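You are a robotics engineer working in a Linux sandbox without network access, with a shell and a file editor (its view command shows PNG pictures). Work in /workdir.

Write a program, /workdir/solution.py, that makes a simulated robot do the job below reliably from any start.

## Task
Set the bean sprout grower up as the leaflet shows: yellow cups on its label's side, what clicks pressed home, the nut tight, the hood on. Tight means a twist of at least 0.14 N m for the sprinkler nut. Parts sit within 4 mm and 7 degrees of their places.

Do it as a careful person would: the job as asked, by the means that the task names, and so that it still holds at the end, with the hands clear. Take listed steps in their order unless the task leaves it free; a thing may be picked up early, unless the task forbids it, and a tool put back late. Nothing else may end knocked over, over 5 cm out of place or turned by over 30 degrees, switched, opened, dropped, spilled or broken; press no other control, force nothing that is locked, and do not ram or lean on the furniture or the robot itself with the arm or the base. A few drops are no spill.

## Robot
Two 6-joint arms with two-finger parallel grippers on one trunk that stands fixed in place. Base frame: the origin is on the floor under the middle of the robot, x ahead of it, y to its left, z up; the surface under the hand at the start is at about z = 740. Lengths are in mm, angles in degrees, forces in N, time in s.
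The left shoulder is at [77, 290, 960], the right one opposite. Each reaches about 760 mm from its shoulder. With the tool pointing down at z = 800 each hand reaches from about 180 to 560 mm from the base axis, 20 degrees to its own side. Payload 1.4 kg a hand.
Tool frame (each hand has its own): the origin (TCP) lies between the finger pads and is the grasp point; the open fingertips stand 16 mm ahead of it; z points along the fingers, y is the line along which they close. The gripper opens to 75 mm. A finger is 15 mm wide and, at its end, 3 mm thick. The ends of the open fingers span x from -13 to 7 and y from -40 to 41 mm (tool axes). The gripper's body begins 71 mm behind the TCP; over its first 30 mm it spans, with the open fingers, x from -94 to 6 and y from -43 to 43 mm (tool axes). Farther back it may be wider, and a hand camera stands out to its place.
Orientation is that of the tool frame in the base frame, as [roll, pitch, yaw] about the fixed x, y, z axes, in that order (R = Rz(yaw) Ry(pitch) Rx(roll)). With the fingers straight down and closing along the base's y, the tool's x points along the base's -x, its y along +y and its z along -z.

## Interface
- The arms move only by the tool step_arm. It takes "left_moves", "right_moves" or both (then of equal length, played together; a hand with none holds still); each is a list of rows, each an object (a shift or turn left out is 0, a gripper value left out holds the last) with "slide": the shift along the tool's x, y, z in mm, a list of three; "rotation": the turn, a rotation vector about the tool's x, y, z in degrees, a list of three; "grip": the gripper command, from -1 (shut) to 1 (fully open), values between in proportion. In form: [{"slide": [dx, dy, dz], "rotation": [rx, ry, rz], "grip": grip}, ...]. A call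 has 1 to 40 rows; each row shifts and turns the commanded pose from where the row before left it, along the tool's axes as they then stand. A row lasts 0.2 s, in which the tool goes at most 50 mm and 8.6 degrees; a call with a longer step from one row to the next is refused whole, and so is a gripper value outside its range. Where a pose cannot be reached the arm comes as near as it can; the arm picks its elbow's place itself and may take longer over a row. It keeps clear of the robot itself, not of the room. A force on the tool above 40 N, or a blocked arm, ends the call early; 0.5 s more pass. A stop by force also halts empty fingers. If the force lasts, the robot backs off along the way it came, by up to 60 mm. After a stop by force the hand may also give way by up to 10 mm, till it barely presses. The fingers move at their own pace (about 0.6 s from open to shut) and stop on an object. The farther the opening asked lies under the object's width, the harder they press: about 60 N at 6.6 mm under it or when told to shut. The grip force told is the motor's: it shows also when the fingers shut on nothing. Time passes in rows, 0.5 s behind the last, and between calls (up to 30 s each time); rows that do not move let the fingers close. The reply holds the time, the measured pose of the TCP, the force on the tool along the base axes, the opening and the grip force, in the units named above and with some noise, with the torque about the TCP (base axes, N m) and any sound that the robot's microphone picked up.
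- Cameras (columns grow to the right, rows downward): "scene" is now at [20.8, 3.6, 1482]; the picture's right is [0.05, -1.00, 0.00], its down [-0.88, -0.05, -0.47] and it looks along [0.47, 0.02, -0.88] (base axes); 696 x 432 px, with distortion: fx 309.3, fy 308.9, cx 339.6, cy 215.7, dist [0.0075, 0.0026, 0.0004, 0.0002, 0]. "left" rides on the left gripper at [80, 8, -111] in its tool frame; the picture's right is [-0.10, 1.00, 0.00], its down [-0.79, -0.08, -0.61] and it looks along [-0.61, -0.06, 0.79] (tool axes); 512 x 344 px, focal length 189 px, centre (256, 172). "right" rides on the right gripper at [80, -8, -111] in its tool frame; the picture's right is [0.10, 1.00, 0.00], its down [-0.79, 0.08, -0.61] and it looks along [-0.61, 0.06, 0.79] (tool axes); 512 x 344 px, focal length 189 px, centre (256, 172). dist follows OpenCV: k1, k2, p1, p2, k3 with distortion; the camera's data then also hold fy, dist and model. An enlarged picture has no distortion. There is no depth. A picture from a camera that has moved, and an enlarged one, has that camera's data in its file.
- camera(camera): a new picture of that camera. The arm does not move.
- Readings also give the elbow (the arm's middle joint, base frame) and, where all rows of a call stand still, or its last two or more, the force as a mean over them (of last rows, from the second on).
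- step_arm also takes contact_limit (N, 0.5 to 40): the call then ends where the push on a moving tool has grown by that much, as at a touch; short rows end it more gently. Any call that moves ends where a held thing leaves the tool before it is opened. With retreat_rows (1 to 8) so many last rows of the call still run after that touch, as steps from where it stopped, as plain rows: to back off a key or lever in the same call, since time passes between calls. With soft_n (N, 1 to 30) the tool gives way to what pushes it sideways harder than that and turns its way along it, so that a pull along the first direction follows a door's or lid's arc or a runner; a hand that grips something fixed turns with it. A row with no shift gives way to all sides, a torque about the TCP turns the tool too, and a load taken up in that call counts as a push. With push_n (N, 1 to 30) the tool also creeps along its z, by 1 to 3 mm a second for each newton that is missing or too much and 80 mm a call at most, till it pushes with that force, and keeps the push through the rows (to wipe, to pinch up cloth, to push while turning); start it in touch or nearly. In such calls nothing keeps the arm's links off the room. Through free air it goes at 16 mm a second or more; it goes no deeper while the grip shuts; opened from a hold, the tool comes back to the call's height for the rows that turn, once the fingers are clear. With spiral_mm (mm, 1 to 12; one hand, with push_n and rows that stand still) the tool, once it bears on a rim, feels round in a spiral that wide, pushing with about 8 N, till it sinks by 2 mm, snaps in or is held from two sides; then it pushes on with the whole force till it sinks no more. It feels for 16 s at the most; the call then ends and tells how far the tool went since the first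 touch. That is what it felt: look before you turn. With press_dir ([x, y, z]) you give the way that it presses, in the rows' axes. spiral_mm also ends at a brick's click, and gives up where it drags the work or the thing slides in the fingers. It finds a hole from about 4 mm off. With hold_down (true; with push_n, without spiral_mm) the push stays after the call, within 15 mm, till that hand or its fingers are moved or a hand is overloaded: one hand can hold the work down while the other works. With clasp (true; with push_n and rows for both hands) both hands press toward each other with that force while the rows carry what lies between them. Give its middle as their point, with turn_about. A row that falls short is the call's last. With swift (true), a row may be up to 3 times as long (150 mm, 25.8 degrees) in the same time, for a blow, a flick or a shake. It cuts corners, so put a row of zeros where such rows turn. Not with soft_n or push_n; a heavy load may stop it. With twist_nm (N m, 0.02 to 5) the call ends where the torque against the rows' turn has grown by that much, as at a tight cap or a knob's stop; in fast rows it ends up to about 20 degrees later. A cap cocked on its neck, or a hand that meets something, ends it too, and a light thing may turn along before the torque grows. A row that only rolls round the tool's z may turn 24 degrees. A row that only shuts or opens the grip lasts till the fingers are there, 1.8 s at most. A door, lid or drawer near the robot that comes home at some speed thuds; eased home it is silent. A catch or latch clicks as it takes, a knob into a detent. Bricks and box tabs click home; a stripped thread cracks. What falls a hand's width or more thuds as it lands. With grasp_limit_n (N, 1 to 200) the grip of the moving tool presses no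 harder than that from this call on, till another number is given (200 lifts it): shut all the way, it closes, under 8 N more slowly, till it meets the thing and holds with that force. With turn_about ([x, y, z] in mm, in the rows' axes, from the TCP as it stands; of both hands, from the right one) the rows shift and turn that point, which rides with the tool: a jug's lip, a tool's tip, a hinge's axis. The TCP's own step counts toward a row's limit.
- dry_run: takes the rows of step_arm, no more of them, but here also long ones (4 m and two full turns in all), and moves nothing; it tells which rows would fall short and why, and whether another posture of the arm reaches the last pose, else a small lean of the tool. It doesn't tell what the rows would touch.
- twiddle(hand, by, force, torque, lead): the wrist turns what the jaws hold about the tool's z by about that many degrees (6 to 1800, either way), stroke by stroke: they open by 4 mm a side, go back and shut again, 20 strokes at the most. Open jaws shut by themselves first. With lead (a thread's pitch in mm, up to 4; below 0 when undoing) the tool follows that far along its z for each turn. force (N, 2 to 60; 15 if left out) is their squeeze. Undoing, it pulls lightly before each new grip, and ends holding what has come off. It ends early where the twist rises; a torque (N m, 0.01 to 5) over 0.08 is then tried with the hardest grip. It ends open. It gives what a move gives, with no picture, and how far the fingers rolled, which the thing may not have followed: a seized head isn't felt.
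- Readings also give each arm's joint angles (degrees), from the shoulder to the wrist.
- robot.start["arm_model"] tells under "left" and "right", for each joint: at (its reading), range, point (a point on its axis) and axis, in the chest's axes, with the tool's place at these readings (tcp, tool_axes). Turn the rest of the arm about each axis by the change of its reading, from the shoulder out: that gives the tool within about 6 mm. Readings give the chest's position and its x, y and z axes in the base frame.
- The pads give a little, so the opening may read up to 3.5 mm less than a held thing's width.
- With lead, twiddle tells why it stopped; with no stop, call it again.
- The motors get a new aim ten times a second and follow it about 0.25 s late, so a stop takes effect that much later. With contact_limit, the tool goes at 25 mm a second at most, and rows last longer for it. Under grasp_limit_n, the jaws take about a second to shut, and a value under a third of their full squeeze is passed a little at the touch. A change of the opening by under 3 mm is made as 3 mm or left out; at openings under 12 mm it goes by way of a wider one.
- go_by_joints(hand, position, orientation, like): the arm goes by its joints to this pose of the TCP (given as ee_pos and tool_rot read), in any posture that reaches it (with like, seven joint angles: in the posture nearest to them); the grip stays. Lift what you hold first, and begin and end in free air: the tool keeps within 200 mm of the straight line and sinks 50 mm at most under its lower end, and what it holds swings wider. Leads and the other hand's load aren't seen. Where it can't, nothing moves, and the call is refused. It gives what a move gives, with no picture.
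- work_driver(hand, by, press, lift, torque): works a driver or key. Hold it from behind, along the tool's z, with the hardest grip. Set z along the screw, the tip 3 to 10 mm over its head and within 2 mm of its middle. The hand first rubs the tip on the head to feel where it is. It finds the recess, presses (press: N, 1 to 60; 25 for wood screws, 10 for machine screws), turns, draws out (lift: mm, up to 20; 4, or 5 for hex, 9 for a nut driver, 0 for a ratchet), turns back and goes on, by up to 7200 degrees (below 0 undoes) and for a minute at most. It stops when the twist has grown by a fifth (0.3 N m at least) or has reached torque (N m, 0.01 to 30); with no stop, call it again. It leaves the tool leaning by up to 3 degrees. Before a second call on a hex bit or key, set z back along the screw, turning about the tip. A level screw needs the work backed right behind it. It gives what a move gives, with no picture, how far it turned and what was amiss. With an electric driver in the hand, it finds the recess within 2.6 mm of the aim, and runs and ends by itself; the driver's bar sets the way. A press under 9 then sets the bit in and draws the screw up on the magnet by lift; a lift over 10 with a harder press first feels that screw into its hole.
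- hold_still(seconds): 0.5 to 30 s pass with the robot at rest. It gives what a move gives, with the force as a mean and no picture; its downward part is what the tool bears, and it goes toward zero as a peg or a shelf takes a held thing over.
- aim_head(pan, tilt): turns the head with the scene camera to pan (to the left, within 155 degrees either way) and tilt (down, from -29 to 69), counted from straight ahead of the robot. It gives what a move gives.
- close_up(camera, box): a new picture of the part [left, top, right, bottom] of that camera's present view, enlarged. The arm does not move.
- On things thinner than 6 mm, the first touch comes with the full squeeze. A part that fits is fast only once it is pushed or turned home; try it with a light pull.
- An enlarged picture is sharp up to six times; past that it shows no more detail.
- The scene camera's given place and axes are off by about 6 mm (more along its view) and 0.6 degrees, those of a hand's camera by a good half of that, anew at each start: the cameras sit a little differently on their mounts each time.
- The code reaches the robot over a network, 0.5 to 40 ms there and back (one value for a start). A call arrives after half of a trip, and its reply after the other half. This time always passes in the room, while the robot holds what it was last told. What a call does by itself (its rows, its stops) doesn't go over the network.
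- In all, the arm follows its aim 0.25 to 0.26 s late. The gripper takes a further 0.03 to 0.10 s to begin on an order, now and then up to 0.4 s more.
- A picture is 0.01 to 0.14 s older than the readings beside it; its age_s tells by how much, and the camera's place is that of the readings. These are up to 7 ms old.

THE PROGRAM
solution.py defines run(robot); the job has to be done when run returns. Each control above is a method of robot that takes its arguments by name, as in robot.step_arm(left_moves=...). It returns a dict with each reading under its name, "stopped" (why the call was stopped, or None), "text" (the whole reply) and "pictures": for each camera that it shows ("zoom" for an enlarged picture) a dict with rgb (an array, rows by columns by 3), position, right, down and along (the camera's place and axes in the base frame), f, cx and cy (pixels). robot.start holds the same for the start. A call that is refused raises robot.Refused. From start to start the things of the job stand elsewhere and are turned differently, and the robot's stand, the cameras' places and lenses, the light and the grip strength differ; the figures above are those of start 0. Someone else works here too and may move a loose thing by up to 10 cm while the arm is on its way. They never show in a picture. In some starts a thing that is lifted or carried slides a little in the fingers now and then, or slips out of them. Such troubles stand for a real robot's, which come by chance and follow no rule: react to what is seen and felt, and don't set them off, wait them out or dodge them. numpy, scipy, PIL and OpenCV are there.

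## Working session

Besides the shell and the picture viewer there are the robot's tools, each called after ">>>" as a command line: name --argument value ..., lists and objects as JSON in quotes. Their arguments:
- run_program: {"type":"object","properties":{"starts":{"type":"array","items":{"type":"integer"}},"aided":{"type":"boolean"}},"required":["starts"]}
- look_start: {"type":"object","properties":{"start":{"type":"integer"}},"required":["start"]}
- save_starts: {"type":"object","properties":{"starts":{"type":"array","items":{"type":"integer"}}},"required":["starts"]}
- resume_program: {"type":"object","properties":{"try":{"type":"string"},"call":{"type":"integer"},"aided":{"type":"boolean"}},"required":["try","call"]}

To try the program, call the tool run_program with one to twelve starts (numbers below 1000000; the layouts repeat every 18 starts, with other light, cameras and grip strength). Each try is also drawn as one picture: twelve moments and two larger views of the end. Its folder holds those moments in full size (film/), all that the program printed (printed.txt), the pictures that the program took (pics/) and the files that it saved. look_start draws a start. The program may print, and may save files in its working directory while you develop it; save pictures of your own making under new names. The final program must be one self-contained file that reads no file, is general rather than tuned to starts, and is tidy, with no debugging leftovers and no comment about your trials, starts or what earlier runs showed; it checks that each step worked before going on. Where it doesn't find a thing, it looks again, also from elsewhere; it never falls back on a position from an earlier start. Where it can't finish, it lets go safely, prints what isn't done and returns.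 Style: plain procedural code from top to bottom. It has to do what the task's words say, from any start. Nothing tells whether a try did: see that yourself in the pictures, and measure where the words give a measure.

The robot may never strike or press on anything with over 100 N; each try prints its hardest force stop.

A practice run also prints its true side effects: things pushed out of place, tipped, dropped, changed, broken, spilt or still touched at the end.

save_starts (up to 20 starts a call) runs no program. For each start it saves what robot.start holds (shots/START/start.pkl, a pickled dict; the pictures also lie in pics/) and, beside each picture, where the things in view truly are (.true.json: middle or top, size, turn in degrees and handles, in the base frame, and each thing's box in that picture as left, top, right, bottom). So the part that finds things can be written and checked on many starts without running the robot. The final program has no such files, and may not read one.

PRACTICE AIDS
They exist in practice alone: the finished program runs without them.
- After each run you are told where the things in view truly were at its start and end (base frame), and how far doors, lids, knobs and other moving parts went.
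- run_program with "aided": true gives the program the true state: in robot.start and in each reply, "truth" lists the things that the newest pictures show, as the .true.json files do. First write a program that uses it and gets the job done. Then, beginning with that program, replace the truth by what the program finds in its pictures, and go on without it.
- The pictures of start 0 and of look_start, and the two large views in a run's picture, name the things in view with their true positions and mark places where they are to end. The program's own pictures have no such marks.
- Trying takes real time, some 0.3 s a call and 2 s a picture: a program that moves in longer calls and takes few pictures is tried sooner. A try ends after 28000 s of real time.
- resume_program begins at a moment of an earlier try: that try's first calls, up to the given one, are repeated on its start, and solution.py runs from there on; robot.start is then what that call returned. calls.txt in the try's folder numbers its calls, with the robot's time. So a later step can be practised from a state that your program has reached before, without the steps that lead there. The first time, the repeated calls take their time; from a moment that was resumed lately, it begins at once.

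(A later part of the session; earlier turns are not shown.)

```bash
cd /workdir && cat src/7_job.py | tail -n +401
```

```text
def grip_nut(arm, lean, first, squeeze):
    """Grip the nut by the flats nearest to the first heading. Gives the heading of the grip."""
    nut = THINGS['nut']['pose']
    yaw = first - (first - heading(nut)) % 36
    settle(arm, frame(nut[:3, 3] + 1.2 * UP) @ grip_pose('nut', yaw, lean))
    set_fingers(arm, 0, squeeze)
    if not 23 < arm['width'] < 32:
        raise Trouble('the fingers did not close on the nut')
    return yaw


def swung(arm, lean, yaw):
    """How far the hand has turned about the nut from a heading."""
    return heading(tool(arm) @ inv(grip_pose('nut', yaw, lean)))


def swing(arm, lean, end, rate, above, **how):
    """Turn the hand about the nut to a heading, by rate degrees a row."""
    left = swung(arm, lean, end)
    yaws = end + np.linspace(left, 0, 2 + int(abs(left) / rate))[1:]
    return glide(arm, joints(arm, frame(THINGS['nut']['pose'][:3, 3] + above * UP) @ grip_pose('nut', yaws, lean + 0 * yaws))[0], **how)


def reseat(arm, lean, first):
    """Press the riser, which has come out of the pump, home by the nut. Where it does not click, lift it a little first."""
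    for lift in (0, 4, 0, 6, 0):
        look_at_nut(arm)
        if not popped():
            return
        grip_nut(arm, lean, first, 15)
        if lift:
            straight(arm, shifted(tool(arm), lift * UP), 3, free=False)
        else:
            press_home(arm, 25)
        set_fingers(arm, NUT_OPEN)
    if popped():
        raise Trouble('the riser has come out of the pump')


def stroke(arm, lean, first, last, most, squeeze, rate, **how):
    """Turn the nut on, with a light push that keeps it in the thread. Gives how far, and why that was stopped."""
    yaw, stop = grip_nut(arm, lean, first, squeeze), ''
    if not popped():
        stop = swing(arm, lean, max(last, yaw - most), rate, 1.2, rest=0, free=False, push=2, pressing=True, **how)
    turned = -swung(arm, lean, yaw)
    note('stroke %.0f by %.0f squeeze %.1f w %.1f' % (yaw, turned, squeeze, arm['width']), stop[:70].split(': ')[-1], DEV['reply'][arm['hand'] + '_moment'][2])  #D
    press(arm, 0)
    set_fingers(arm, NUT_OPEN)
    swing(arm, lean, first - 18, 7, 3)
    return turned, stop


def tighten():
    """Run the nut down, twist it tight, and turn it on slowly with the riser until the cross is square with the tank.

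    A firm grip can lever the riser out of the pump, so it is kept for the twist."""
    arm, lean, first, last = choose_stroke()
    note('strokes', arm['hand'], lean, first, first - last)  #D
    park_others(arm)
    start = grip_pose('nut', first - 18, lean)
    travel(arm, frame(THINGS['nut']['pose'][:3, 3]) @ start @ frame([0, 0, -40]), NUT_OPEN)
    sight_grower(arm, outline(THINGS['tank']))
    straight(arm, frame(THINGS['nut']['pose'][:3, 3] + 4 * UP) @ start)
    thread, run, squeeze, twists = None, 0, LIGHT, 0
    for _ in range(70):
        if popped():
            reseat(arm, lean, first)
            twists = min(twists, 1)
        if squeeze > LIGHT:
            sight_grower(arm, outline(THINGS['tank']), 0)
        gap = look_at_nut(arm)
        thread = gap if thread is None else (2 * thread + gap) / 3
        skew = (heading(THINGS['cross']['pose']) - heading(THINGS['tank']['pose']) + 3.5) % 90 - 3.5
        truth_nut(thread, gap, skew)  #D
        if twists >= 2 and skew < 3.5:
            return straight(arm, tool(arm) @ frame([0, 0, -40]))
        if twists >= 2:
            stroke(arm, lean, first, last, 0.95 * skew, 14, 1.2)
        elif squeeze > LIGHT or thread < 0.15 or run > 11:
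            squeeze = max(squeeze, 20)
            stop = stroke(arm, lean, first, last, 100, squeeze, 5, twist_nm=TWIST)[1]
            if 'torque' in stop and gap < 2:
                twists += 1
            else:
                squeeze = min(squeeze + 2, 36)
        else:
            turned, stop = stroke(arm, lean, first, last, 180, LIGHT, 7)
            onward = PITCH * (turned + 90 * bool(stop)) / 360      # the nut slips from a light grip once it bears
            thread, run = thread - onward, run + onward
    raise Trouble('the nut does not get tight')


# ---------------------------------------------------------------- the hood

def grower_view(blockers):
    """A picture from the scene camera, with that camera's pose set by the grower."""
    tank = THINGS['tank']['pose']
    view = scene_view(apply(tank, np.vstack([oblong(92, 92, z) for z in (0, 190)])), 14)
    T, score, _ = locate(view, shape_of(fitted()), [tank], 14, [6, 6, 2, 0.2, 0.2, 1.5], blockers)
    show('scenetank', view, [(shape_of(fitted()), T)], blockers, score, (inv(tank) @ T)[:3, 3], rotvec((inv(tank) @ T)[:3, :3]))  #D
    if score < 0.25:
        raise Trouble('the grower is not seen')
    return dict(view, pose=tank @ inv(T) @ view['pose'])


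def see_hood(arm, reach):
    """Learn from the scene camera how the held hood stands over the tank."""
    hood = arm['held']
    hood['pose'] = tool(arm) @ inv(arm['grip'])
    view = grower_view(np.concatenate([hand_faces(arm), faces_of([hood])]))
    if hood['pose'][2, 3] > BOARD + 100:
        view = dict(scene_view(outline(hood), 8 + reach), pose=view['pose'])
    blockers = np.concatenate([hand_faces(arm), faces_of(fitted())])
    draws = np.random.default_rng(0).normal(size=(8, 3)) * reach / 8
    guesses = [hood['pose']] + [hood['pose'] @ frame([0, 0, 0], rotmat(w)) for w in draws]
    H, score, _ = locate(view, SHAPES['hood'], guesses, reach, np.array([1, 1, 1, 0.5, 0.5, 0.5]) * reach / 3, blockers)
    show('scenehood', view, [(SHAPES['hood'], H)], blockers, score, (inv(hood['pose']) @ H)[:3, 3], (inv(THINGS['tank']['pose']) @ H)[:3, 3], rotvec((inv(THINGS['tank']['pose']) @ H)[:3, :3]))  #D
    if score < 0.3:
        raise Trouble('the hood is not seen over the tank')
    hood['pose'], arm['grip'] = H, inv(H) @ tool(arm)


def misfit(thing, seat):
    """How far the corners of a thing lie from where they would on the seat: sideways, and upward."""
    corners = oblong(90, 90, 0)
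    miss = apply(inv(seat) @ thing['pose'], corners) - corners
    return np.abs(miss[:, :2]).max(), miss[:, 2].max()


def cover(arm, seat):
    """Lower the hood over the grower onto the tank's shoulder."""
    hood = arm['held']
    arm['tried'].append(seat @ arm['grip'])
    travel(arm, seat @ frame([0, 0, HOOD_RISE]) @ arm['grip'], margin=30)
    see_hood(arm, 24)
    straight(arm, seat @ frame([0, 0, HOOD_RISE - 15]) @ arm['grip'], 8)
    for _ in range(4):
        for _ in range(5):
            straight(arm, seat @ frame([0, 0, 24]) @ arm['grip'], 8)
            see_hood(arm, 9)
            note('misfit', misfit(hood, seat))  #D
            if popped():
                raise Trouble('the hood has knocked the riser out')
            if misfit(hood, seat)[0] < 2:
                break
        straight(arm, seat @ frame([0, 0, -2]) @ arm['grip'], 4, free=False)
        where(arm, seat, 'down')  #D
        if height_over(arm, seat) > 5:
            feel_in(arm)
            where(arm, seat, 'felt')  #D
        listen_anew()
        press_home(arm, 10)
        see_hood(arm, 9)
        note('misfit', misfit(hood, seat))  #D
        if max(misfit(hood, seat)) < 4:
            return
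    raise Trouble('the hood does not go on')


# ---------------------------------------------------------------- the job

HOLES = {'far left': (40, 40), 'far right': (40, -40), 'near left': (-40, 40), 'near right': (-40, -40)}
# step: the part, the step whose part it sits on, and where (x runs from the label's side to the far side)
STEPS = {'drain cap': ('cap', 'tank', (0, -48, 6.5)), 'pump': ('pump', 'tank', (0, 0, 6.5)),
         'deck': ('deck', 'tank', (0, 0, 40)), 'riser': ('riser', 'deck', (0, 0, -14)),
         **{hole + ' cup': ('green cup' if x > 0 else 'yellow cup', 'deck', (x, y, -7.5)) for hole, (x, y) in HOLES.items()},
         **{hole + ' weight': ('weight', hole + ' cup', (0, 0, 41.5)) for hole in HOLES},
         'cross': ('cross', 'deck', (0, 0, 68)), 'nut': ('nut', 'cross', (0, 0, 18)), 'hood': ('hood', 'tank', (0, 0, 36))}


def get_bearings(arm):
    """Calibrate an arm and its camera on the fingers and the tank."""
    park_others(arm)
    find_mount(arm)
    middle = apply(THINGS['tank']['pose'], [0, 0, 150])
    out = middle[:2] - shoulder(arm['hand'])[:2]
    poses = tool_pose(middle - 40 * np.r_[unit(out), 0], np.degrees(np.arctan2(out[1], out[0])), np.arange(15, 55, 3))
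    travel(arm, poses[np.argmax(joints(arm, poses)[1] > 8)], margin=50)
    if arm['mount_score'] < 0.85:
        find_mount(arm)
    sight_grower(arm, outline(THINGS['tank']), 40)
    sight_grower(arm, outline(THINGS['tank']), 5)
    note('bias', arm['bias'])  #D
    arm['ready'] = True


def clear_hands():
    """Put back whatever is still held, and take both hands out of the way."""
    for arm in ARMS.values():
        order(arm, 'hold_still', seconds=0.5)
        if arm['astray']:
            relax(arm)
        thing = arm['held']
        if thing is not None and arm['width'] < PARTS[thing['kind']]['width'] - 9:
            arm['held'] = None
            forget(thing)
        elif thing is not None and (thing['fitted'] or thing['kind'] in CLICKING and clicked()):
            let_go(arm)
        elif thing is not None:
            straight(arm, shifted(tool(arm), 15 * UP), 6, free=False)
            put_down(arm, arm['taken'])
            SCENE['may be seated'] = False
        elif arm['shut']:
            set_fingers(arm, arm['width'] + SPARE)
        park(arm)


def take_stock(step, done, tries):
    """Find the parts for a step afresh; the one in hand may have come to sit on its seat."""
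    name, base, at = STEPS[step]
    kind, least = name.split()[-1], 0.52 - 0.01 * tries
    clear_hands()
    for thing in named(name):
        if not any(thing is other for other in done.values()):
            SCENE['may be seated'] |= thing['fitted']
            forget(thing)
    if 'tank' not in done:
        order(ARMS['left'], 'aim_head', pan=0, tilt=56)
    look_around()
    if SCENE['may be seated'] and (kind not in CLICKING or clicked()):
        view, blockers = dict(grower_view(None), grey=SCENE['lens']['grey']), faces_of(fitted())
        T = seated(view, kind, done[base]['pose'] @ frame(at), blockers)
        if T is not None and (kind == 'hood' or standing_out(view, name, SHAPES[kind], T, blockers) > 0.15):
            add(name, T)['fitted'] = True
    if tries % 4 < 3 or 'tank' not in done:     # else a closer look with a hand's camera may show what is amiss
        survey([name] if 'tank' in done else KIT, least)
    done['tank'] = THINGS['tank']
    for arm in ARMS.values():
        if not arm['ready']:
            get_bearings(arm)
    if name in missing():
        search(name, least)
    SCENE['may be seated'] &= name in missing()


def advance(step, done):
    """Go on with a step."""
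    name = STEPS[step][0]
    places = [(done[base], frame(at)) for other, (part, base, at) in STEPS.items() if part == name and other not in done]
    sitting = [t for t in named(name) if t['fitted'] and not any(t is other for other in done.values())]
    thing = sitting[0] if sitting else fit(name, places)
    if thing is not None:
        if name == 'nut':
            checkpoint('nuton', done)  #D
            tighten()
        done[step], SCENE['may be seated'] = thing, False
        listen_anew()
        for arm in ARMS.values():
            arm['tried'].clear()
        checkpoint(step, done)  #D


def run(robot):
    begin_log(robot)  #D
    SCENE['robot'], SCENE['may be seated'], done, sure = robot, False, {}, False
    for hand in SIDE:
        ARMS[hand] = new_arm(robot, hand)
    add('robot', frame())
    add('table', frame([500, 0, TABLE]))
    sure = resume(robot, done)  #D
    left, tries = list(STEPS), dict.fromkeys(STEPS, 0)
    while left and tries[left[0]] < 12:
        step = left[0]
        note('=====', step)  #D
        try:
            if not sure or STEPS[step][0] in missing():
                take_stock(step, done, tries[step])
                report(robot)  #D
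            sure = True
            advance(step, done)
        except Trouble as trouble:
            print('%s: %s' % (step, trouble))
            note('TROUBLE', trouble)  #D
            sure = False
        tries[step] += 1
        if popped() and 'hood' not in done:
            done.pop('nut', None)       # that step presses the riser home again
        left = [step for step in STEPS if step not in done]
    if left:
        print('Not done:', ', '.join(left))
    for _ in range(3):
        try:
            return clear_hands()
        except Trouble as trouble:
            print('Clearing the hands:', trouble)
```

```bash
cd /workdir && cat src/3_parts.py src/5_look.py
```

```text
# ---------------------------------------------------------------- the parts (origin: middle of the underside)

CORNERS = [(1, 1), (1, -1), (-1, 1), (-1, -1)]
QUARTERS = [frame(R=turn(2, a)) for a in (0, 90, 180, 270)]
BAR = np.array([(5.8, 4), (4.75, 5), (-4.75, 5), (-5.8, 4), (-5.8, -4), (-4.75, -5), (4.75, -5), (5.8, -4)])
SPOKE = loft([np.c_[np.full(8, x), size * BAR + [0, 5]] for x, size in ((11.5, 1), (44, 1), (45, 0.8), (45, 0))], True)
SHAPES = {
    'robot': block(163, 443, 700, 860),
    'board': block(169, 408.4, -9.5, 0),
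    'basket': loft([rounded(142 - inset, 106 - inset, 25 - inset, z) for inset, z in ((20, 0), (0, 0), (0, 80), (3, 80), (3, 3))]),
    'leaflet': block(1, 208, 0, 312),
    'tank': join(square([(0, 0), (92, 0), (92, 37), (85, 37), (85, 48.3), (83.4, 51), (82, 51), (82, 6), (0, 6)]),
                 square([(25, 6), (23.6, 6), (23.6, 13), (21.4, 13), (21.4, 6), (20, 6)]),
                 lathe([(0, 6), (5, 6), (5, 13.7), (3.6, 16.1), (0, 16.1)], at=(0, -48), sides=20),
                 *[block(6, 6, 6, 39.5, (76 * a, 76 * b)) for a, b in CORNERS]),
    'cap': lathe([(4, 8), (5.5, 8), (5.5, 0), (11, 0), (11, 17), (8, 20), (0, 20)]),
    'pump': join(square([(0, 0), (18, 0), (20, 2), (20, 20), (9, 20)]),
                 lathe([(14, 20), (13.1, 20), (13.1, 30), (8.7, 30), (8.7, 18), (0, 18)])),
    'deck': join(square([(78, 0), (79.5, 0), (79.5, 4.5), (78, 4.5)]),
                 lathe([(16, 4.5), (15, 4.5), (15, 30), (8.5, 30), (8.5, 0)]),
                 *[loft([oblong(39.75, 39.75, 0, (39.75 * a, 39.75 * b), 8), ring(26.1, 0, 32, (40 * a, 40 * b), 45),
                         ring(26.1, 4.5, 32, (40 * a, 40 * b), 45), oblong(39.75, 39.75, 4.5, (39.75 * a, 39.75 * b), 8)])
                   for a, b in CORNERS]),
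    'riser': lathe([(0, 0), (8, 0), (8, 82), (3.7, 82), (3.7, 105.8), (2.7, 106.8), (0, 106.8)], sides=24),
    'holder': lathe([(0, 0), (16.1, 0), (16.1, 20), (8.8, 20), (8.8, 0)]),
    'cup': lathe([(0, 0), (23, 0), (25, 11.4), (29.3, 11.4), (29.3, 15.5), (27.3, 15.5), (27.3, 55), (24.1, 55),
                  (24.1, 20), (0, 20)]),
    'weight': join(lathe([(0, 0), (23, 0), (23, 2.5), (0, 2.5)]),
                   lathe([(0, 2.5), (7.1, 2.5), (7.1, 12.6), (9.1, 18.3), (9.1, 27), (5, 30.4), (0, 31)], True, sides=20)),
    'cross': join(lathe([(4.5, 4), (4.5, 0), (13.1, 0), (13.1, 10), (4.5, 10), (4.5, 4)]), *[moved(SPOKE, T) for T in QUARTERS]),
    'nut': join(lathe([(0, 3.8), (15.1, 3.8), (15.1, 14.8), (5, 14.8)], sides=10), lathe([(0, 0), (8.8, 0), (8.8, 3.8)], sides=20),
                lathe([(5.3, 14.81), (4.3, 14.81), (4.3, 13.8)], sides=20)),
    'hood': join(square([(83, 99.8), (90.5, 99.8), (90.5, 104.8), (81.9, 104.8), (81.9, 99.8), (83, 99.8)]),
                 square([(88, 0), (90.5, 0), (90.5, 11.8), (86.7, 11.8), (86.7, 0), (88, 0)]),
                 lathe([(0, 105), (12.2, 105), (12.2, 115.5), (14, 119.2), (14, 126.5), (7, 128.4), (0, 129)], True)),
}

# Solids to keep clear of: x, y, bottom, top, half length, half width, corner radius, wall (99: filled)
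SOLIDS = {
    'robot': [(0, 0, 0, 860, 163, 445, 0, 999)] + [(60, y, 860, 1015, 61, 61, 61, 99) for y in (300, -300)],
    'table': [(0, 0, -60, 0, 900, 900, 0, 999)],
    'board': [(0, 0, -30, 0, 170, 410, 0, 999)],
    'basket': [(0, 0, 0, 82, 143, 107, 24, 999)],
    'leaflet': [(20, 0, 0, 312, 22, 210, 0, 99)],
    'peg': [(0, 0, 0, 20, 4.5, 4.5, 4.5, 99)],
    'tank': [(0, 0, 0, 37, 92, 92, 0, 10), (0, 0, 0, 51, 85, 85, 0, 3), (0, 0, 0, 6, 92, 92, 0, 99),
             (0, 0, 0, 13, 23.6, 23.6, 0, 2.2)],
    'cap': [(0, 0, 0, 20, 11, 11, 11, 99)],
    'pump': [(0, 0, 0, 20, 20, 20, 0, 99), (0, 0, 20, 30, 13.1, 13.1, 13.1, 99)],
    'deck': [(0, 0, 0, 4.5, 79.5, 79.5, 0, 99), (0, 0, 0, 30, 15, 15, 15, 99)],
    'riser': [(0, 0, 0, 82, 8, 8, 8, 99), (0, 0, 82, 107, 4, 4, 4, 99)],
    'holder': [(0, 0, 0, 20, 16, 16, 16, 99)],
    'cup': [(0, 0, 0, 55, 27.3, 27.3, 27.3, 3.2), (0, 0, 0, 33, 27.3, 27.3, 27.3, 99)],
    'weight': [(0, 0, 0, 3, 23, 23, 23, 99), (0, 0, 0, 31, 9.1, 9.1, 9.1, 99)],
    'cross': [(0, 0, 0, 10, 45, 5.6, 0, 99), (0, 0, 0, 10, 5.6, 45, 0, 99), (0, 0, 0, 10, 13.2, 13.2, 13.2, 99)],
    'nut': [(0, 0, 0, 15, 14.3, 14.3, 14.3, 99)],
    'hood': [(0, 0, 0, 105, 90.5, 90.5, 0, 99), (0, 0, 105, 129, 13.9, 13.9, 13.9, 99)],
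}

# width: between the pads; tips: height of the fingertips on the part; waist: height of the pads to turn it over;
# out: from the part's axis to the pads; facets: the turn from one grip to the next; squeeze: N; free: lift that frees it;
# repeat: turn that leaves it the same; entry: how far above its seat it starts to engage; play: how far off it may come down;
# weight: N
PARTS = {
    'cap': dict(width=22, tips=4, waist=10, out=0, facets=5, squeeze=30, free=10, repeat=5, entry=9.3, play=0.8, weight=0),
    'pump': dict(width=26.2, tips=21, waist=27, out=0, facets=5, squeeze=50, free=10, repeat=90, entry=6.2, play=1.0, weight=0),
    'deck': dict(width=30, tips=9, waist=19, out=0, facets=5, squeeze=50, free=12, repeat=90, entry=11.5, play=1.0, weight=0),
    'riser': dict(width=16, tips=55, waist=55, out=0, facets=5, squeeze=50, free=28, repeat=5, entry=44, play=0.5, weight=0),
    'cup': dict(width=54.6, tips=33, waist=38, out=0, facets=5, squeeze=20, free=10, repeat=5, entry=11.4, play=1.2, weight=0),
    'weight': dict(width=18.2, tips=13, waist=22, out=0, facets=5, squeeze=30, free=10, repeat=5, entry=13.5, play=0.8, weight=0),
    'cross': dict(width=11.2, tips=-1, waist=6, out=28, facets=90, squeeze=50, free=15, repeat=90, entry=25, play=0.5, weight=0),
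    'nut': dict(width=28.5, tips=3, waist=8.5, out=0, facets=36, squeeze=9, free=10, repeat=1, entry=7, play=0.5, weight=0),
    'hood': dict(width=28, tips=112, waist=122, out=0, facets=5, squeeze=60, free=10, repeat=90, entry=14, play=1.0, weight=2.7),
}
CLICKING = ('cap', 'pump', 'riser')

# The fingers' sections: z, far x, outer and inner face (from the pad), near x
FINGER = np.array([(-58, -94, 30, 5, 6), (-45, -65, 20.4, 4, 6), (-30, -45, 14.1, 2, 6), (-15, -28, 7.7, 0.35, 6),
                   (-4.2, -22, 5.5, 0.45, 6), (3, -16, 4.3, 0.25, 6), (11.1, -9, 2.9, 0.35, 6), (16, -7, 2.95, 0.8, 4.2)])


def fingers(width, grow=0.0):
    rings = np.array([[[near + grow, outer + grow, z], [far - grow, inner + 0.5 + grow, z], [far - grow, inner - grow, z],
                       [near - 0.5 + grow, inner - grow, z]] for z, far, outer, inner, near in FINGER[int(grow == 0):]])
    rings = rings + [0, width / 2, grow]
    rings = np.concatenate([rings, np.tile(rings[-1].mean(0), (1, 4, 1))])
    return join(loft(rings, True), loft(rings[:, ::-1] * [1, -1, 1], True))


def hand_balls(hand, width):
    """Balls (x, y, z, radius) that fill the fingers, the gripper, its camera and the wrist."""
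    balls = [(-44, 0, -135, 32), (-44, 0, -166, 55), (-44, 0, -240, 50), (90, 9 * SIDE[hand], -121, 17)]
    balls += [(x, 6 * SIDE[hand], -122, 9) for x in (10, 25, 40, 55, 70)]
    balls += [(x, y, -86, 18) for x in (-80, -56, -32, -8) for y in (-29, 0, 29)]
    for z in (14.2, 9, 3, -4, -12, -22, -33, -45, -58):
        far, outer, near = (np.interp(z, FINGER[:, 0], FINGER[:, k]) for k in (1, 2, 4))
        r = outer / 2 + 0.3
        for x in np.linspace(far + r, near - r, 3 if z > 0 else 4):
            balls += [(x, side * (width / 2 + r), z, r) for side in (1, -1)]
    return np.array(balls)


def part_balls(kind):
    """Small balls on the rims of a part."""
    rims = [oblong(a - 2, b - 2, z, (x, y), 1 + int(max(a, b) / 14)) if corner == 0 else ring(a - 2, z, 8, (x, y))
            for x, y, low, high, a, b, corner, _ in SOLIDS[kind] for z in np.linspace(low + 2, high - 2, 2 + int((high - low) / 40))]
    return np.pad(np.concatenate(rims), ((0, 0), (0, 1)), constant_values=2)


def gaps(poses, balls, things):
    """For each pose of the balls, the least distance to each of the things."""
    points = poses[:, None, :3, 3] + balls[:, :3] @ poses[:, :3, :3].transpose(0, 2, 1)
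    least = np.full((len(poses), len(things)), 99.0)
    for k, thing in enumerate(things):
        p = apply(inv(thing['pose']), points)
        for x, y, low, high, a, b, corner, wall in thing['solids']:
            u, v = np.abs(p[..., 0] - x) - a + corner, np.abs(p[..., 1] - y) - b + corner
            side = np.hypot(np.maximum(u, 0), np.maximum(v, 0)) + np.minimum(np.maximum(u, v), 0) - corner
            side, up = np.maximum(side, -side - wall), np.maximum(p[..., 2] - high, low - p[..., 2])
            gap = np.hypot(np.maximum(side, 0), np.maximum(up, 0)) + np.minimum(np.maximum(side, up), 0)
            least[:, k] = np.minimum(least[:, k], (gap - balls[:, 3]).min(1))
    return least

# ---------------------------------------------------------------- looking with the hand cameras

def close_up(robot, camera, lens, pose, points, margin):
    """An enlarged picture that holds the points with margin mm around them."""
    seen = apply(inv(pose), points)
    seen[:, 2] = np.maximum(seen[:, 2], 30)
    uv, pad, size = pixels(lens, seen), margin * lens['f'] / seen[:, 2:], lens['size']
    low, high = np.clip((uv - pad).min(0), 0, size), np.clip((uv + pad).max(0), 0, size)
    half = size / 2 * max(((high - low) / size).max(), 1 / 6)
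    middle = np.clip((low + high) / 2, half, size - half)
    box = np.r_[middle - half, middle + half].round().astype(int).tolist()
    return listen(robot.close_up(camera=camera, box=box))['pictures']['zoom']


def hand_view(arm, points, margin):
    picture = close_up(arm['robot'], arm['hand'], arm['lens'], tool(arm) @ arm['mount'], points, margin)
    view = make_view(picture)
    arm['q'] = inverse(arm['hand'], view['pose'] @ inv(arm['told_mount']))[0]
    view['pose'] = tool(arm) @ arm['mount']
    return view


def scene_view(points, margin):
    return make_view(close_up(SCENE['robot'], 'scene', SCENE['lens'], SCENE['pose'], points, margin), SCENE['pose'])


def outline(thing):
    return apply(thing['pose'], part_balls(thing['kind'])[:, :3])


def faces_of(things):
    return np.concatenate([np.zeros((0, 3, 3))] + [apply(t['pose'], SHAPES[t['kind']]['faces']) for t in things
                                                   if t['kind'] in SHAPES and t['kind'] != 'board'])


def hand_faces(arm):
    return apply(tool(arm), join(fingers(arm['width'], 0.8), block(50, 52, -101, -58, (-42, 0)))['faces'])


def screens(arm, *wanted):
    """The faces that may hide the wanted things from the hand's camera."""
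    if arm['held'] is not None:
        arm['held']['pose'] = tool(arm) @ inv(arm['grip'])
    others = [t for t in THINGS.values() if not any(t is w for w in wanted)
              and (t['kind'] == 'robot' or np.linalg.norm(t['pose'][:3, 3] - tool(arm)[:3, 3]) < 300)]
    return np.concatenate([hand_faces(arm), faces_of(others)])


def find_mount(arm):
    """Learn from the open fingers where the camera truly sits on the hand."""
    view = hand_view(arm, apply(tool(arm), [[0, -38, 16], [0, 38, 16], [0, 0, -25]]), 10)
    guesses = [tool(arm) @ frame(depth * unit(arm['mount'][:3, 3])) for depth in range(-16, 17, 2)]
    T, score, _ = locate(view, fingers(arm['width']), guesses, 13, [3, 3, 3, 0.25, 0.25, 0.25], keep=len(guesses))
    show('mount', view, [(fingers(arm['width']), T)], None, score, (inv(tool(arm)) @ T)[:3, 3])  #D
    if score > arm['mount_score']:
        arm['mount'], arm['mount_score'] = inv(T) @ view['pose'], score


def bias_rates(arm, T):
    """How a pose seen by the hand's camera changes with the arm's bias, along and about its own axes."""
    H = np.c_[rates(arm, T[:3, 3]), np.eye(6)[:, :3]]
    return np.vstack([T[:3, :3].T @ H[:3], T[:3, :3].T @ H[3:]])


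def sight(arm, view, shape, expected, doubt, blockers, least=0.35, gate=np.inf):
    """Find a shape in the hand's view near its expected pose, and learn the arm's bias from where it shows."""
    doubt = np.asarray(doubt, float)
    spread = arm['spread'] + np.diag(np.square([0.15, 0.2, 0.2, 0.3, 0.3, 0.3, 0.3, 0.3, 0.3]))
    H = bias_rates(arm, expected)
    scatter = H @ spread @ H.T + np.diag(doubt ** 2)
    size = np.sqrt(np.diag(scatter))
    draws = np.random.default_rng(0).multivariate_normal(np.zeros(6), scatter, int(np.clip(4 * size.max() ** 2, 6, 40)))
    guesses = [expected] + [expected @ frame(d[:3], rotmat(d[3:])) for d in draws]
    T, score, info = locate(view, shape, guesses, 6 + 2.5 * size[:3].max(), 1.5 * size, blockers, 2 + len(draws) // 8, 5)
    show('sight', view, [(shape, T)], blockers, score, (inv(expected) @ T)[:3, 3], rotvec((inv(expected) @ T)[:3, :3]), size)  #D
    if score < least:
        return None
    miss = inv(expected) @ T
    noise = np.linalg.inv(info + 1e-4 * np.eye(6)) + np.diag(np.square([0.5, 0.5, 0.5, 0.2, 0.2, 0.2]))
    miss, trust = np.r_[miss[:3, 3], rotvec(miss[:3, :3])], np.linalg.inv(scatter + noise)
    note('chi %.1f' % (miss @ trust @ miss))  #D
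    if miss @ trust @ miss > gate:
        return None
    gain = spread @ H.T @ trust
    arm['bias'] = arm['bias'] - gain @ miss
    arm['spread'] = spread - gain @ H @ spread
    seen, view['pose'] = inv(view['pose']) @ T, tool(arm) @ arm['mount']
    return view['pose'] @ seen


def fitted():
    """The tank, and then all that sits in it."""
    return sorted((t for t in THINGS.values() if t['fitted']), key=lambda t: t['kind'] != 'tank')


def shape_of(group):
    """Things as one shape, in the frame of the first."""
    return join(*[moved(SHAPES[t['kind']], inv(group[0]['pose']) @ t['pose']) for t in group])


def move_along(group, T):
    """Give the first of some things a new pose; the others go with it."""
    shift = T @ inv(group[0]['pose'])
    for thing in group:
        thing['pose'] = shift @ thing['pose']


def sight_grower(arm, around, margin=25):
    """Find the tank with all that is in it."""
    for doubt in ([1, 1, 1, 0.2, 0.2, 0.5], [10, 10, 4, 2, 2, 5]):
        view = hand_view(arm, around, margin)
        T = sight(arm, view, shape_of(fitted()), SCENE['tank'], doubt, screens(arm, *fitted()))
        if T is not None:
            move_along(fitted(), T)
            return view
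    raise Trouble('the %s hand does not see the tank' % arm['hand'])


def heading(T):
    return np.degrees(np.arctan2(T[1, 0], T[0, 0]))


def check_load(arm):
    """See how the held part sits in the fingers; where it is not as it was, seek it more widely."""
    thing, pads = arm['held'], frame([0, 0, 9])
    shape = moved(SHAPES[thing['kind']], inv(pads) @ inv(arm['grip']))
    axis, best = arm['grip'][2, :3], (None, 0)
    for doubt, count in ((1, 5), (4, 40)):
        arm['held']['pose'] = tool(arm) @ inv(arm['grip'])
        view, blockers = hand_view(arm, outline(thing), 4 + 4 * doubt), screens(arm, thing)
        draws = np.random.default_rng(0).normal(size=(count, 3)) * doubt * [1.5, 1.5, 0.5]
        guesses = [tool(arm) @ pads @ frame([0, 0, c], turn(1, a) @ rotmat(b * axis)) for a, b, c in [(0, 0, 0), *draws]]
        F, score, info = locate(view, shape, guesses, 4 * doubt, np.array([1, 0.5, 1, 0.7, 2, 1.5]) * doubt, blockers, 2 + doubt)
        slide = inv(tool(arm) @ pads) @ F
        show('load', view, [(shape, F)], blockers, score, slide[:3, 3], rotvec(slide[:3, :3]), np.sqrt(np.diag(np.linalg.inv(info + 1e-2 * np.eye(6)))), arm['width'], DEV['reply'][arm['hand'] + '_finger_force'])  #D
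        if score > best[1] + 0.03:
            best = slide, score
        if score > 0.55:
            break
    if best[1] < 0.3:
        raise Trouble('the %s is not seen in the fingers' % thing['name'])
    arm['grip'] = arm['grip'] @ pads @ inv(best[0]) @ inv(pads)
    thing['pose'] = tool(arm) @ inv(arm['grip'])
    return view
```

```bash
cd /workdir && cat src/4_arm.py
```

```text
# ---------------------------------------------------------------- moving the soft arms

ARMS, THINGS, SCENE, HEARD = {}, {}, {}, []
STIFFNESS = np.array([80, 80, 80, 10, 10, 10.0])     # N m per radian
MOST_SAG = np.array([0.3, 1.2, 1.2, 1.2, 0.6, 0.5])     # degrees
UP = np.array([0, 0, 1.0])
PADS = np.array([0, 0, 9.0])                            # the middle of the finger pads in the tool's frame


class Trouble(Exception):
    """A step did not go as it should."""


def told_pose(reply, hand):
    return frame(reply[hand + '_ee_pos'], Rotation.from_euler('xyz', reply[hand + '_tool_rot'], degrees=True).as_matrix())


def new_arm(robot, hand):
    """q: joints as read; aim: as ordered; sag and band: middle and half width of the lag that friction leaves;
    bias: what the readings of the joints and the arm's place are off by, and spread its covariance;
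    astray: the robot may be aiming elsewhere than ordered."""
    T, view = told_pose(robot.start, hand), make_view(robot.start['pictures'][hand])
    q, mount = inverse(hand, T)[0], inv(T) @ view['pose']
    return dict(robot=robot, hand=hand, q=q, aim=q, width=robot.start[hand + '_width'], held=None, grip=None,
                ready=False, astray=True, shut=False, tried=[],
                sag=np.array([0, -0.2, -0.1, 0, 0, 0]), band=np.array([0.2, 1.3, 0.62, 0.75, 0.55, 0.6]),
                bias=np.zeros(9), spread=np.diag(np.square([1.2, 1.2, 1.2, 2.2, 2.2, 3.5, 6, 6, 4])),
                told_mount=mount, mount=mount, mount_score=0.5, lens=view)


def tool(arm, q=None):
    """Where the tool truly is, at the present or other joint readings."""
    return shifted(forward(arm['hand'], (arm['q'] if q is None else q) + arm['bias'][:6]), arm['bias'][6:])


def joints(arm, T):
    """The joint readings that bring the tool to these poses or next to them, and the room that is left
    (degrees to a joint's limit; 2 mm of stretch count as one)."""
    q, stretch = inverse(arm['hand'], shifted(T, -arm['bias'][6:]))
    q = q - arm['bias'][:6]
    room = np.minimum(np.minimum(q - JOINT_LOW, JOINT_HIGH - q).min(-1), stretch / 2 - 4)
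    return np.clip(q + np.maximum(24 - q[..., 2:3], 0) * [0, -0.5, 1, -0.5, 0, 0], JOINT_LOW, JOINT_HIGH), room


def rates(arm, point, q=None):
    """How a point that rides with the tool moves (mm) and the tool turns (degrees), per degree of each joint."""
    J = jacobian(arm['hand'], (arm['q'] if q is None else q) + arm['bias'][:6], point - arm['bias'][6:])
    return np.vstack([np.radians(J[:3]), J[3:]])


def wind_up(arm, q, point, force):
    """How far the joints' aim has to lead them to put an upward force on a point that rides with the tool."""
    return np.degrees(np.degrees(rates(arm, point, q)[2]) * force / 1000 / STIFFNESS)


def lag(arm, q, push=0):
    """The middle of the joints' lag behind their aim, while the hand bears its load and pushes down."""
    weight = 0 if arm['held'] is None else PARTS[arm['held']['kind']]['weight']
    return arm['sag'] + wind_up(arm, q, apply(tool(arm, q), PADS), weight - push)


def listen(reply):
    HEARD.extend(re.findall('pop|snap|click', str(reply.get('heard'))))
    return reply


def order(arm, control, **arguments):
    try:
        reply = getattr(arm['robot'], control)(**arguments)
    except arm['robot'].Refused as refusal:
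        arm['astray'] = True
        raise Trouble('%s was refused: %s' % (control, refusal))
    for each in ARMS.values():
        each['q'] = inverse(each['hand'], told_pose(reply, each['hand']))[0]
        each['width'] = reply[each['hand'] + '_width']
        each['astray'] |= control == 'go_by_joints' or bool(reply['stopped'])       # these reset both arms' aims
    listen(reply)
    log_reply(arm, control, reply)  #D
    return reply


def relax(arm):
    """Set the arm's aim to where it is. Close to its own body the robot refuses that, and the arm stays astray."""
    arm['aim'] = arm['q'] + lag(arm, arm['q'])
    T = forward(arm['hand'], arm['aim'])
    try:
        order(arm, 'go_by_joints', hand=arm['hand'], position=T[:3, 3].tolist(),
              orientation=Rotation.from_matrix(T[:3, :3]).as_euler('xyz', degrees=True).tolist())
        arm['astray'] = False
    except Trouble as trouble:
        print('The %s arm stays astray: %s' % (arm['hand'], trouble))


def send(arm, aims, width=None, pressing=False, **how):
    """Order the joints through these aims, and the fingers to a width. When pressing, a stop is no trouble; its reason is given."""
    rows, pose = [], forward(arm['hand'], arm['aim'])
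    for aim in aims:
        step = inv(pose) @ forward(arm['hand'], aim)
        elbow_pace = np.clip((min(aim[2], arm['aim'][2]) - 15) / 6.5, 1.5, 12)      # a stretched arm swings when hurried
        count = 1 + int(max(np.linalg.norm(step[:3, 3]) / 44, np.linalg.norm(rotvec(step[:3, :3])) / 7.6,
                            abs(aim[2] - arm['aim'][2]) / elbow_pace))
        for T in forward(arm['hand'], np.linspace(arm['aim'], aim, count + 1)[1:]):
            step, pose = (inv(pose) @ T).round(9), T
            rows.append(dict(slide=step[:3, 3].tolist(), rotation=rotvec(step[:3, :3]).tolist()))
        arm['aim'] = aim
    if width is not None:
        rows[0]['grip'], arm['shut'] = float(np.clip(width / 37.5 - 1, -1, 1)), width == 0
    # the robot's guard cuts short, without a word, an order that comes too near its body
    arm['astray'] |= gaps(forward(arm['hand'], aims), hand_balls(arm['hand'], arm['width']), named('robot')).min() < 4
    for k in range(0, len(rows), 40):
        reply = order(arm, 'step_arm', **{arm['hand'] + '_moves': rows[k:k + 40]}, **how)
        if reply['stopped']:
            relax(arm)
            if pressing:
                return reply['stopped']
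            raise Trouble('the %s arm was stopped: %s' % (arm['hand'], reply['stopped']))
    if not pressing and (np.abs(arm['q'] - arm['aim']) > [5, 5, 5, 9, 9, 9]).any():
        relax(arm)
        raise Trouble('the %s arm fell short' % arm['hand'])
    return ''


def clicked():
    """Whether the last sound was that of a part going home."""
    return HEARD[-1:] in (['snap'], ['click'])


def popped():
    """Whether the last sound was that of a part coming out."""
    return HEARD[-1:] == ['pop']


def listen_anew():
    if clicked():
        HEARD.clear()


def learn_lag(arm, way):
    miss = np.clip(arm['aim'] - arm['q'] - lag(arm, arm['q']) - way * arm['band'], -1.5, 1.5) * np.abs(way) * (not arm['astray'])
    log_lag(arm, way)  #D
    arm['sag'] = np.clip(arm['sag'] + miss * np.where(np.abs(miss) > 0.35, 0.7, 0.35), -MOST_SAG, MOST_SAG)
    arm['band'] = np.maximum(arm['band'] + 0.1 * np.clip(miss, -0.3, 0.3) * way, 0.1)


def glide(arm, path, rest=2, free=True, push=0, **how):
    """Take the joints along a path, each ordered ahead by its lag. free: nothing is touched at the end."""
    q, ahead, aims, run = arm['q'], arm['aim'] - arm['q'], [], np.zeros(6)
    for goal in path:
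        way = np.sign(goal - q) * (np.abs(goal - q) > 0.02)
        ahead = np.where(way != 0, lag(arm, goal, push) + way * arm['band'], ahead)
        run = np.where(way * run < 0, 0, run) + goal - q
        aims.append(goal + ahead)
        q = goal
    stop = send(arm, aims + aims[-1:] * rest, **how)
    if free:
        learn_lag(arm, np.sign(run) * (np.abs(run) > 0.6))
    return stop


def straight(arm, T, stride=12, **how):
    """Move the tool along a straight line, stride mm a row."""
    here = tool(arm)
    step = inv(here) @ T
    count = 1 + int(max(np.linalg.norm(step[:3, 3]) / stride, np.linalg.norm(rotvec(step[:3, :3])) / 5))
    path, room = joints(arm, between(here, T, np.arange(1, count + 1) / count))
    if room.min() < -10:
        raise Trouble('out of the %s arm\'s reach' % arm['hand'])
    glide(arm, path, **how)


def settle(arm, T, tolerance=1.5):
    """Move the tool to a pose, and again where the pads come to rest too far off it."""
    for _ in range(4):
        straight(arm, T, 6)
        miss = apply(inv(T) @ tool(arm), PADS) - PADS
        note('miss', miss)  #D
        if np.abs(miss).max() < tolerance:
            return


def nudge(arm, step):
    """Turn some joints by a little while the others rest; a very small turn gets a run-up, to slide and not stick."""
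    way, before, middle = np.sign(step), arm['q'], arm['q'] + lag(arm, arm['q'])
    small = way * (np.abs(step) < 0.45)
    run_up = [middle - small * (arm['band'] + 0.5)] * 2 if small.any() else []
    send(arm, run_up + [middle + step + way * arm['band']] * 4)
    learn_lag(arm, np.where(way != 0, way, np.sign(arm['q'] - before) * (np.abs(arm['q'] - before) > 0.3)))


def press(arm, force):
    """Push straight down through the pads; a force of 0 takes the push off and leaves the load to what it stands on."""
    wind = wind_up(arm, arm['q'], apply(tool(arm), PADS), -force)
    aim = arm['q'] + arm['sag'] + wind + np.clip(4 * wind, -arm['band'], arm['band'])
    send(arm, list(np.linspace(arm['aim'], aim, 4)[1:]) + [aim], pressing=True)


def feel_in(arm):
    """Feel round in a spiral until the held part sinks, and push it on."""
    down = -tool(arm)[2, :3]
    order(arm, 'step_arm', **{arm['hand'] + '_moves': [{}] * 5}, push_n=12, spiral_mm=4, press_dir=down.tolist())
    relax(arm)


def set_fingers(arm, width, squeeze=200):
    send(arm, [arm['aim']], width, grasp_limit_n=squeeze)


# ---------------------------------------------------------------- finding a way

def in_the_way(arm, *leave_out):
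    return [t for t in THINGS.values() if t['kind'] != 'robot' and not any(t is other for other in (arm['held'], *leave_out))]


def clearance(arm, poses, balls, things):
    """For each pose the gaps to the things and, last, to the robot's body as its guard reckons it from the readings."""
    as_read = forward(arm['hand'], joints(arm, poses)[0])
    return np.c_[gaps(poses, balls, things), gaps(as_read, balls, named('robot')) - 6]


def load_balls(arm):
    balls = hand_balls(arm['hand'], arm['width'])
    if arm['held'] is None:
        return balls
    load = part_balls(arm['held']['kind'])
    return np.vstack([balls, np.c_[apply(inv(arm['grip']), load[:, :3]), load[:, 3]]])


def backed_off(arm, T):
    """Joint angles for the pose itself, for poses above it, nearer the shoulder or back along the fingers,
    and with the shoulder raised."""
    inward = np.r_[unit(shoulder(arm['hand'])[:2] - T[:2, 3]), 0]
    shifts = [up * UP + back * inward for up in (0, 35, 70, 110, 150, 200) for back in (0, 50, 120, -50)]
    q, room = joints(arm, shifted(T, np.array(shifts + [-back * T[:3, 2] for back in (50, 100)])))
    return np.vstack([q[:1], q[1:][room[1:] > 2], q[0] - np.outer([6, 11, 17], np.eye(6)[1])])


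def spaced(arm, corners, stride):
    """Joint angles along the corners, the tool at most stride mm and a few degrees from one to the next."""
    poses, path = tool(arm, np.array(corners)), []
    for a, b, A, B in zip(corners, corners[1:], poses, poses[1:]):
        count = max(np.linalg.norm(B[:3, 3] - A[:3, 3]) / stride, np.linalg.norm(rotvec(A[:3, :3].T @ B[:3, :3])) / 7,
                    np.abs(b - a).max() / 9)
        path += list(np.linspace(a, b, int(np.ceil(count)) + 1)[1:])
    return np.array([corners[0]] + path)


def travel(arm, T, width=None, margin=22):
    """Take the tool to a pose by the shortest of some ways that keep clear of everything."""
    goal, room = joints(arm, T)
    if room < -10:
        raise Trouble('out of the %s arm\'s reach' % arm['hand'])
    if arm['astray']:
        relax(arm)
    balls, things = load_balls(arm), in_the_way(arm)
    if width is not None:
        balls = np.vstack([balls, hand_balls(arm['hand'], width)])
    ends = np.array([tool(arm), T])
    end_gaps = clearance(arm, ends, balls, things)

    def shortfall(a, b):
        poses = tool(arm, spaced(arm, [a, b], 16))
        away = np.linalg.norm(poses[:, None, :3, 3] - ends[:, :3, 3], axis=2)
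        wanted = np.minimum((end_gaps + 0.3 * away[..., None] - 2).min(1), margin)
        return max(0, (wanted - clearance(arm, poses, balls, things)).max())

    outs, ins = backed_off(arm, ends[0]), backed_off(arm, T)
    out_points, in_points = tool(arm, outs)[:, :3, 3], tool(arm, ins)[:, :3, 3]
    length = (np.linalg.norm(out_points - ends[0, :3, 3], axis=1)[:, None] + np.linalg.norm(in_points - T[:3, 3], axis=1)
              + np.linalg.norm(out_points[:, None] - in_points, axis=2))
    lack = np.maximum.outer([shortfall(arm['q'], q) for q in outs], [shortfall(q, goal) for q in ins])
    best, best_cost = None, np.inf
    for k in np.argsort(length + 60 * lack, axis=None)[:150]:
        i, j = np.unravel_index(k, length.shape)
        if length[i, j] + 60 * lack[i, j] >= best_cost:
            break
        lack[i, j] = max(lack[i, j], shortfall(outs[i], ins[j]))
        if length[i, j] + 60 * lack[i, j] < best_cost:
            best, best_cost = (i, j), length[i, j] + 60 * lack[i, j]
    note('travel', arm['hand'], T[:3, 3], 'len %.0f lack %.1f' % (length[best], lack[best]))  #D
    if lack[best] > margin - 6:
        raise Trouble('no free way for the %s arm' % arm['hand'])
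    path = spaced(arm, [arm['q'], outs[best[0]], ins[best[1]], goal], 40 if arm['held'] is None else 28)
    arm['sag'] = arm['sag'] / 2
    glide(arm, [*path[1:-1], *(goal + share * (path[-2:][0] - goal) for share in (0.4, 0.12, 0))], width=width, free=False)
    if arm['astray']:
        relax(arm)


def park(arm):
    T = tool_pose([230, 480 * SIDE[arm['hand']], 1020], 0, 0)
    if np.linalg.norm(tool(arm)[:3, 3] - T[:3, 3]) > 40:
        travel(arm, T)


def park_others(arm):
    for other in ARMS.values():
        if other is not arm:
            park(other)
```

```bash
cd /workdir && ls runs/047_start77 | head -50; grep -n -E "TROUBLE|=====|REPLY|load|width|plan" runs/047_start77/trace.txt | sed -n 1,200p | cut -c1-220 | grep -A40 -m1 "far left cup" | head -80
```

```text
calls.txt
film
film.png
fits.pkl
lag.txt
pics
printed.txt
solution.py
state_0075_drain_cap.pkl
state_0106_pump.pkl
state_0138_deck.pkl
state_0170_riser.pkl
state_0240_far_left_cup.pkl
trace.txt
v001_board.jpg
v002_basket.jpg
v003_leaflet.jpg
v004_tank.jpg
v005_hood.jpg
v006_deck.jpg
v007_cup.jpg
v008_cup.jpg
v009_cup.jpg
v010_cup.jpg
v011_cross.jpg
v012_riser.jpg
v013_weight.jpg
v014_weight.jpg
v015_weight.jpg
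v016_weight.jpg
v017_weight.jpg
v018_pump.jpg
v019_nut.jpg
v020_nut.jpg
v021_nut.jpg
v022_nut.jpg
v023_cap.jpg
v024_mount.jpg
v025_sight.jpg
v026_sight.jpg
v027_mount.jpg
v028_sight.jpg
v029_sight.jpg
v030_sight.jpg
v031_near.jpg
v032_load.jpg
v033_load.jpg
v034_load.jpg
v035_load.jpg
v036_sight.jpg
212:[170 238s] ===== far left cup
219:[170 238s] plan left green cup cost 69 lean 35 [287.23 451.7  739.8 ]
229:[179 255s] width 52.5
230:[181 256s] v086 load 0.76 [-0.24  0.14  0.84] [ 0.09  0.18 -0.12] [0.09 0.11 0.16 1.01 0.14 1.4 ] 52.5 16.3
233:[182 261s] REPLY step_arm stopped in row 14 (left hand): the held thing left the tool; the commanded pose is now the measured one []
234:[183 262s] TROUBLE the left arm was stopped: stopped in row 14 (left hand): the held thing left the tool; the commanded pose is now the measured one
235:[183 262s] ===== far left cup
262:[213 308s] plan right green cup cost 55 lean 30 [ 306.56 -246.65  748.97]
270:[220 319s] width 53.5
271:[222 321s] v098 load 0.80 [ 0.57  0.01 -0.03] [0.48 0.07 0.7 ] [0.09 0.06 0.15 0.77 0.12 1.3 ] 53.5 16.0
273:[224 328s] v099 load 0.79 [ 0.02  0.01 -0.01] [ 0.02  0.04 -0.05] [0.12 0.09 0.18 0.9  0.14 1.56] 53.5 16.1
278:[228 330s] v102 load 0.82 [-0.03 -0.02  0.03] [ 0.4  -0.01  0.68] [0.12 0.1  0.2  0.94 0.14 1.61] 53.5 16.2
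288:[236 340s] v105 load 0.80 [-0.08 -0.01 -0.1 ] [ 0.01 -1.13  0.17] [0.14 0.1  0.2  0.98 0.17 1.7 ] 53.5 6.8
295:[240 345s] ===== far right cup
316:[268 400s] TROUBLE no green cup is found
317:[268 400s] ===== far right cup
338:[296 451s] TROUBLE no green cup is found
339:[296 451s] ===== far right cup
363:[328 502s] TROUBLE no green cup is found
364:[328 502s] ===== far right cup
387:[356 549s] TROUBLE no green cup is found
388:[356 549s] ===== far right cup
410:[384 599s] TROUBLE no green cup is found
411:[384 599s] ===== far right cup
435:[416 651s] TROUBLE no green cup is found
436:[416 651s] ===== far right cup
457:[443 704s] TROUBLE no green cup is found
458:[443 704s] ===== far right cup
479:[469 748s] TROUBLE no green cup is found
480:[469 748s] ===== far right cup
501:[497 800s] TROUBLE no green cup is found
502:[497 800s] ===== far right cup
523:[525 852s] TROUBLE no green cup is found
524:[525 852s] ===== far right cup
545:[553 904s] TROUBLE no green cup is found
546:[553 904s] ===== far right cup
566:[578 951s] TROUBLE no green cup is found
```

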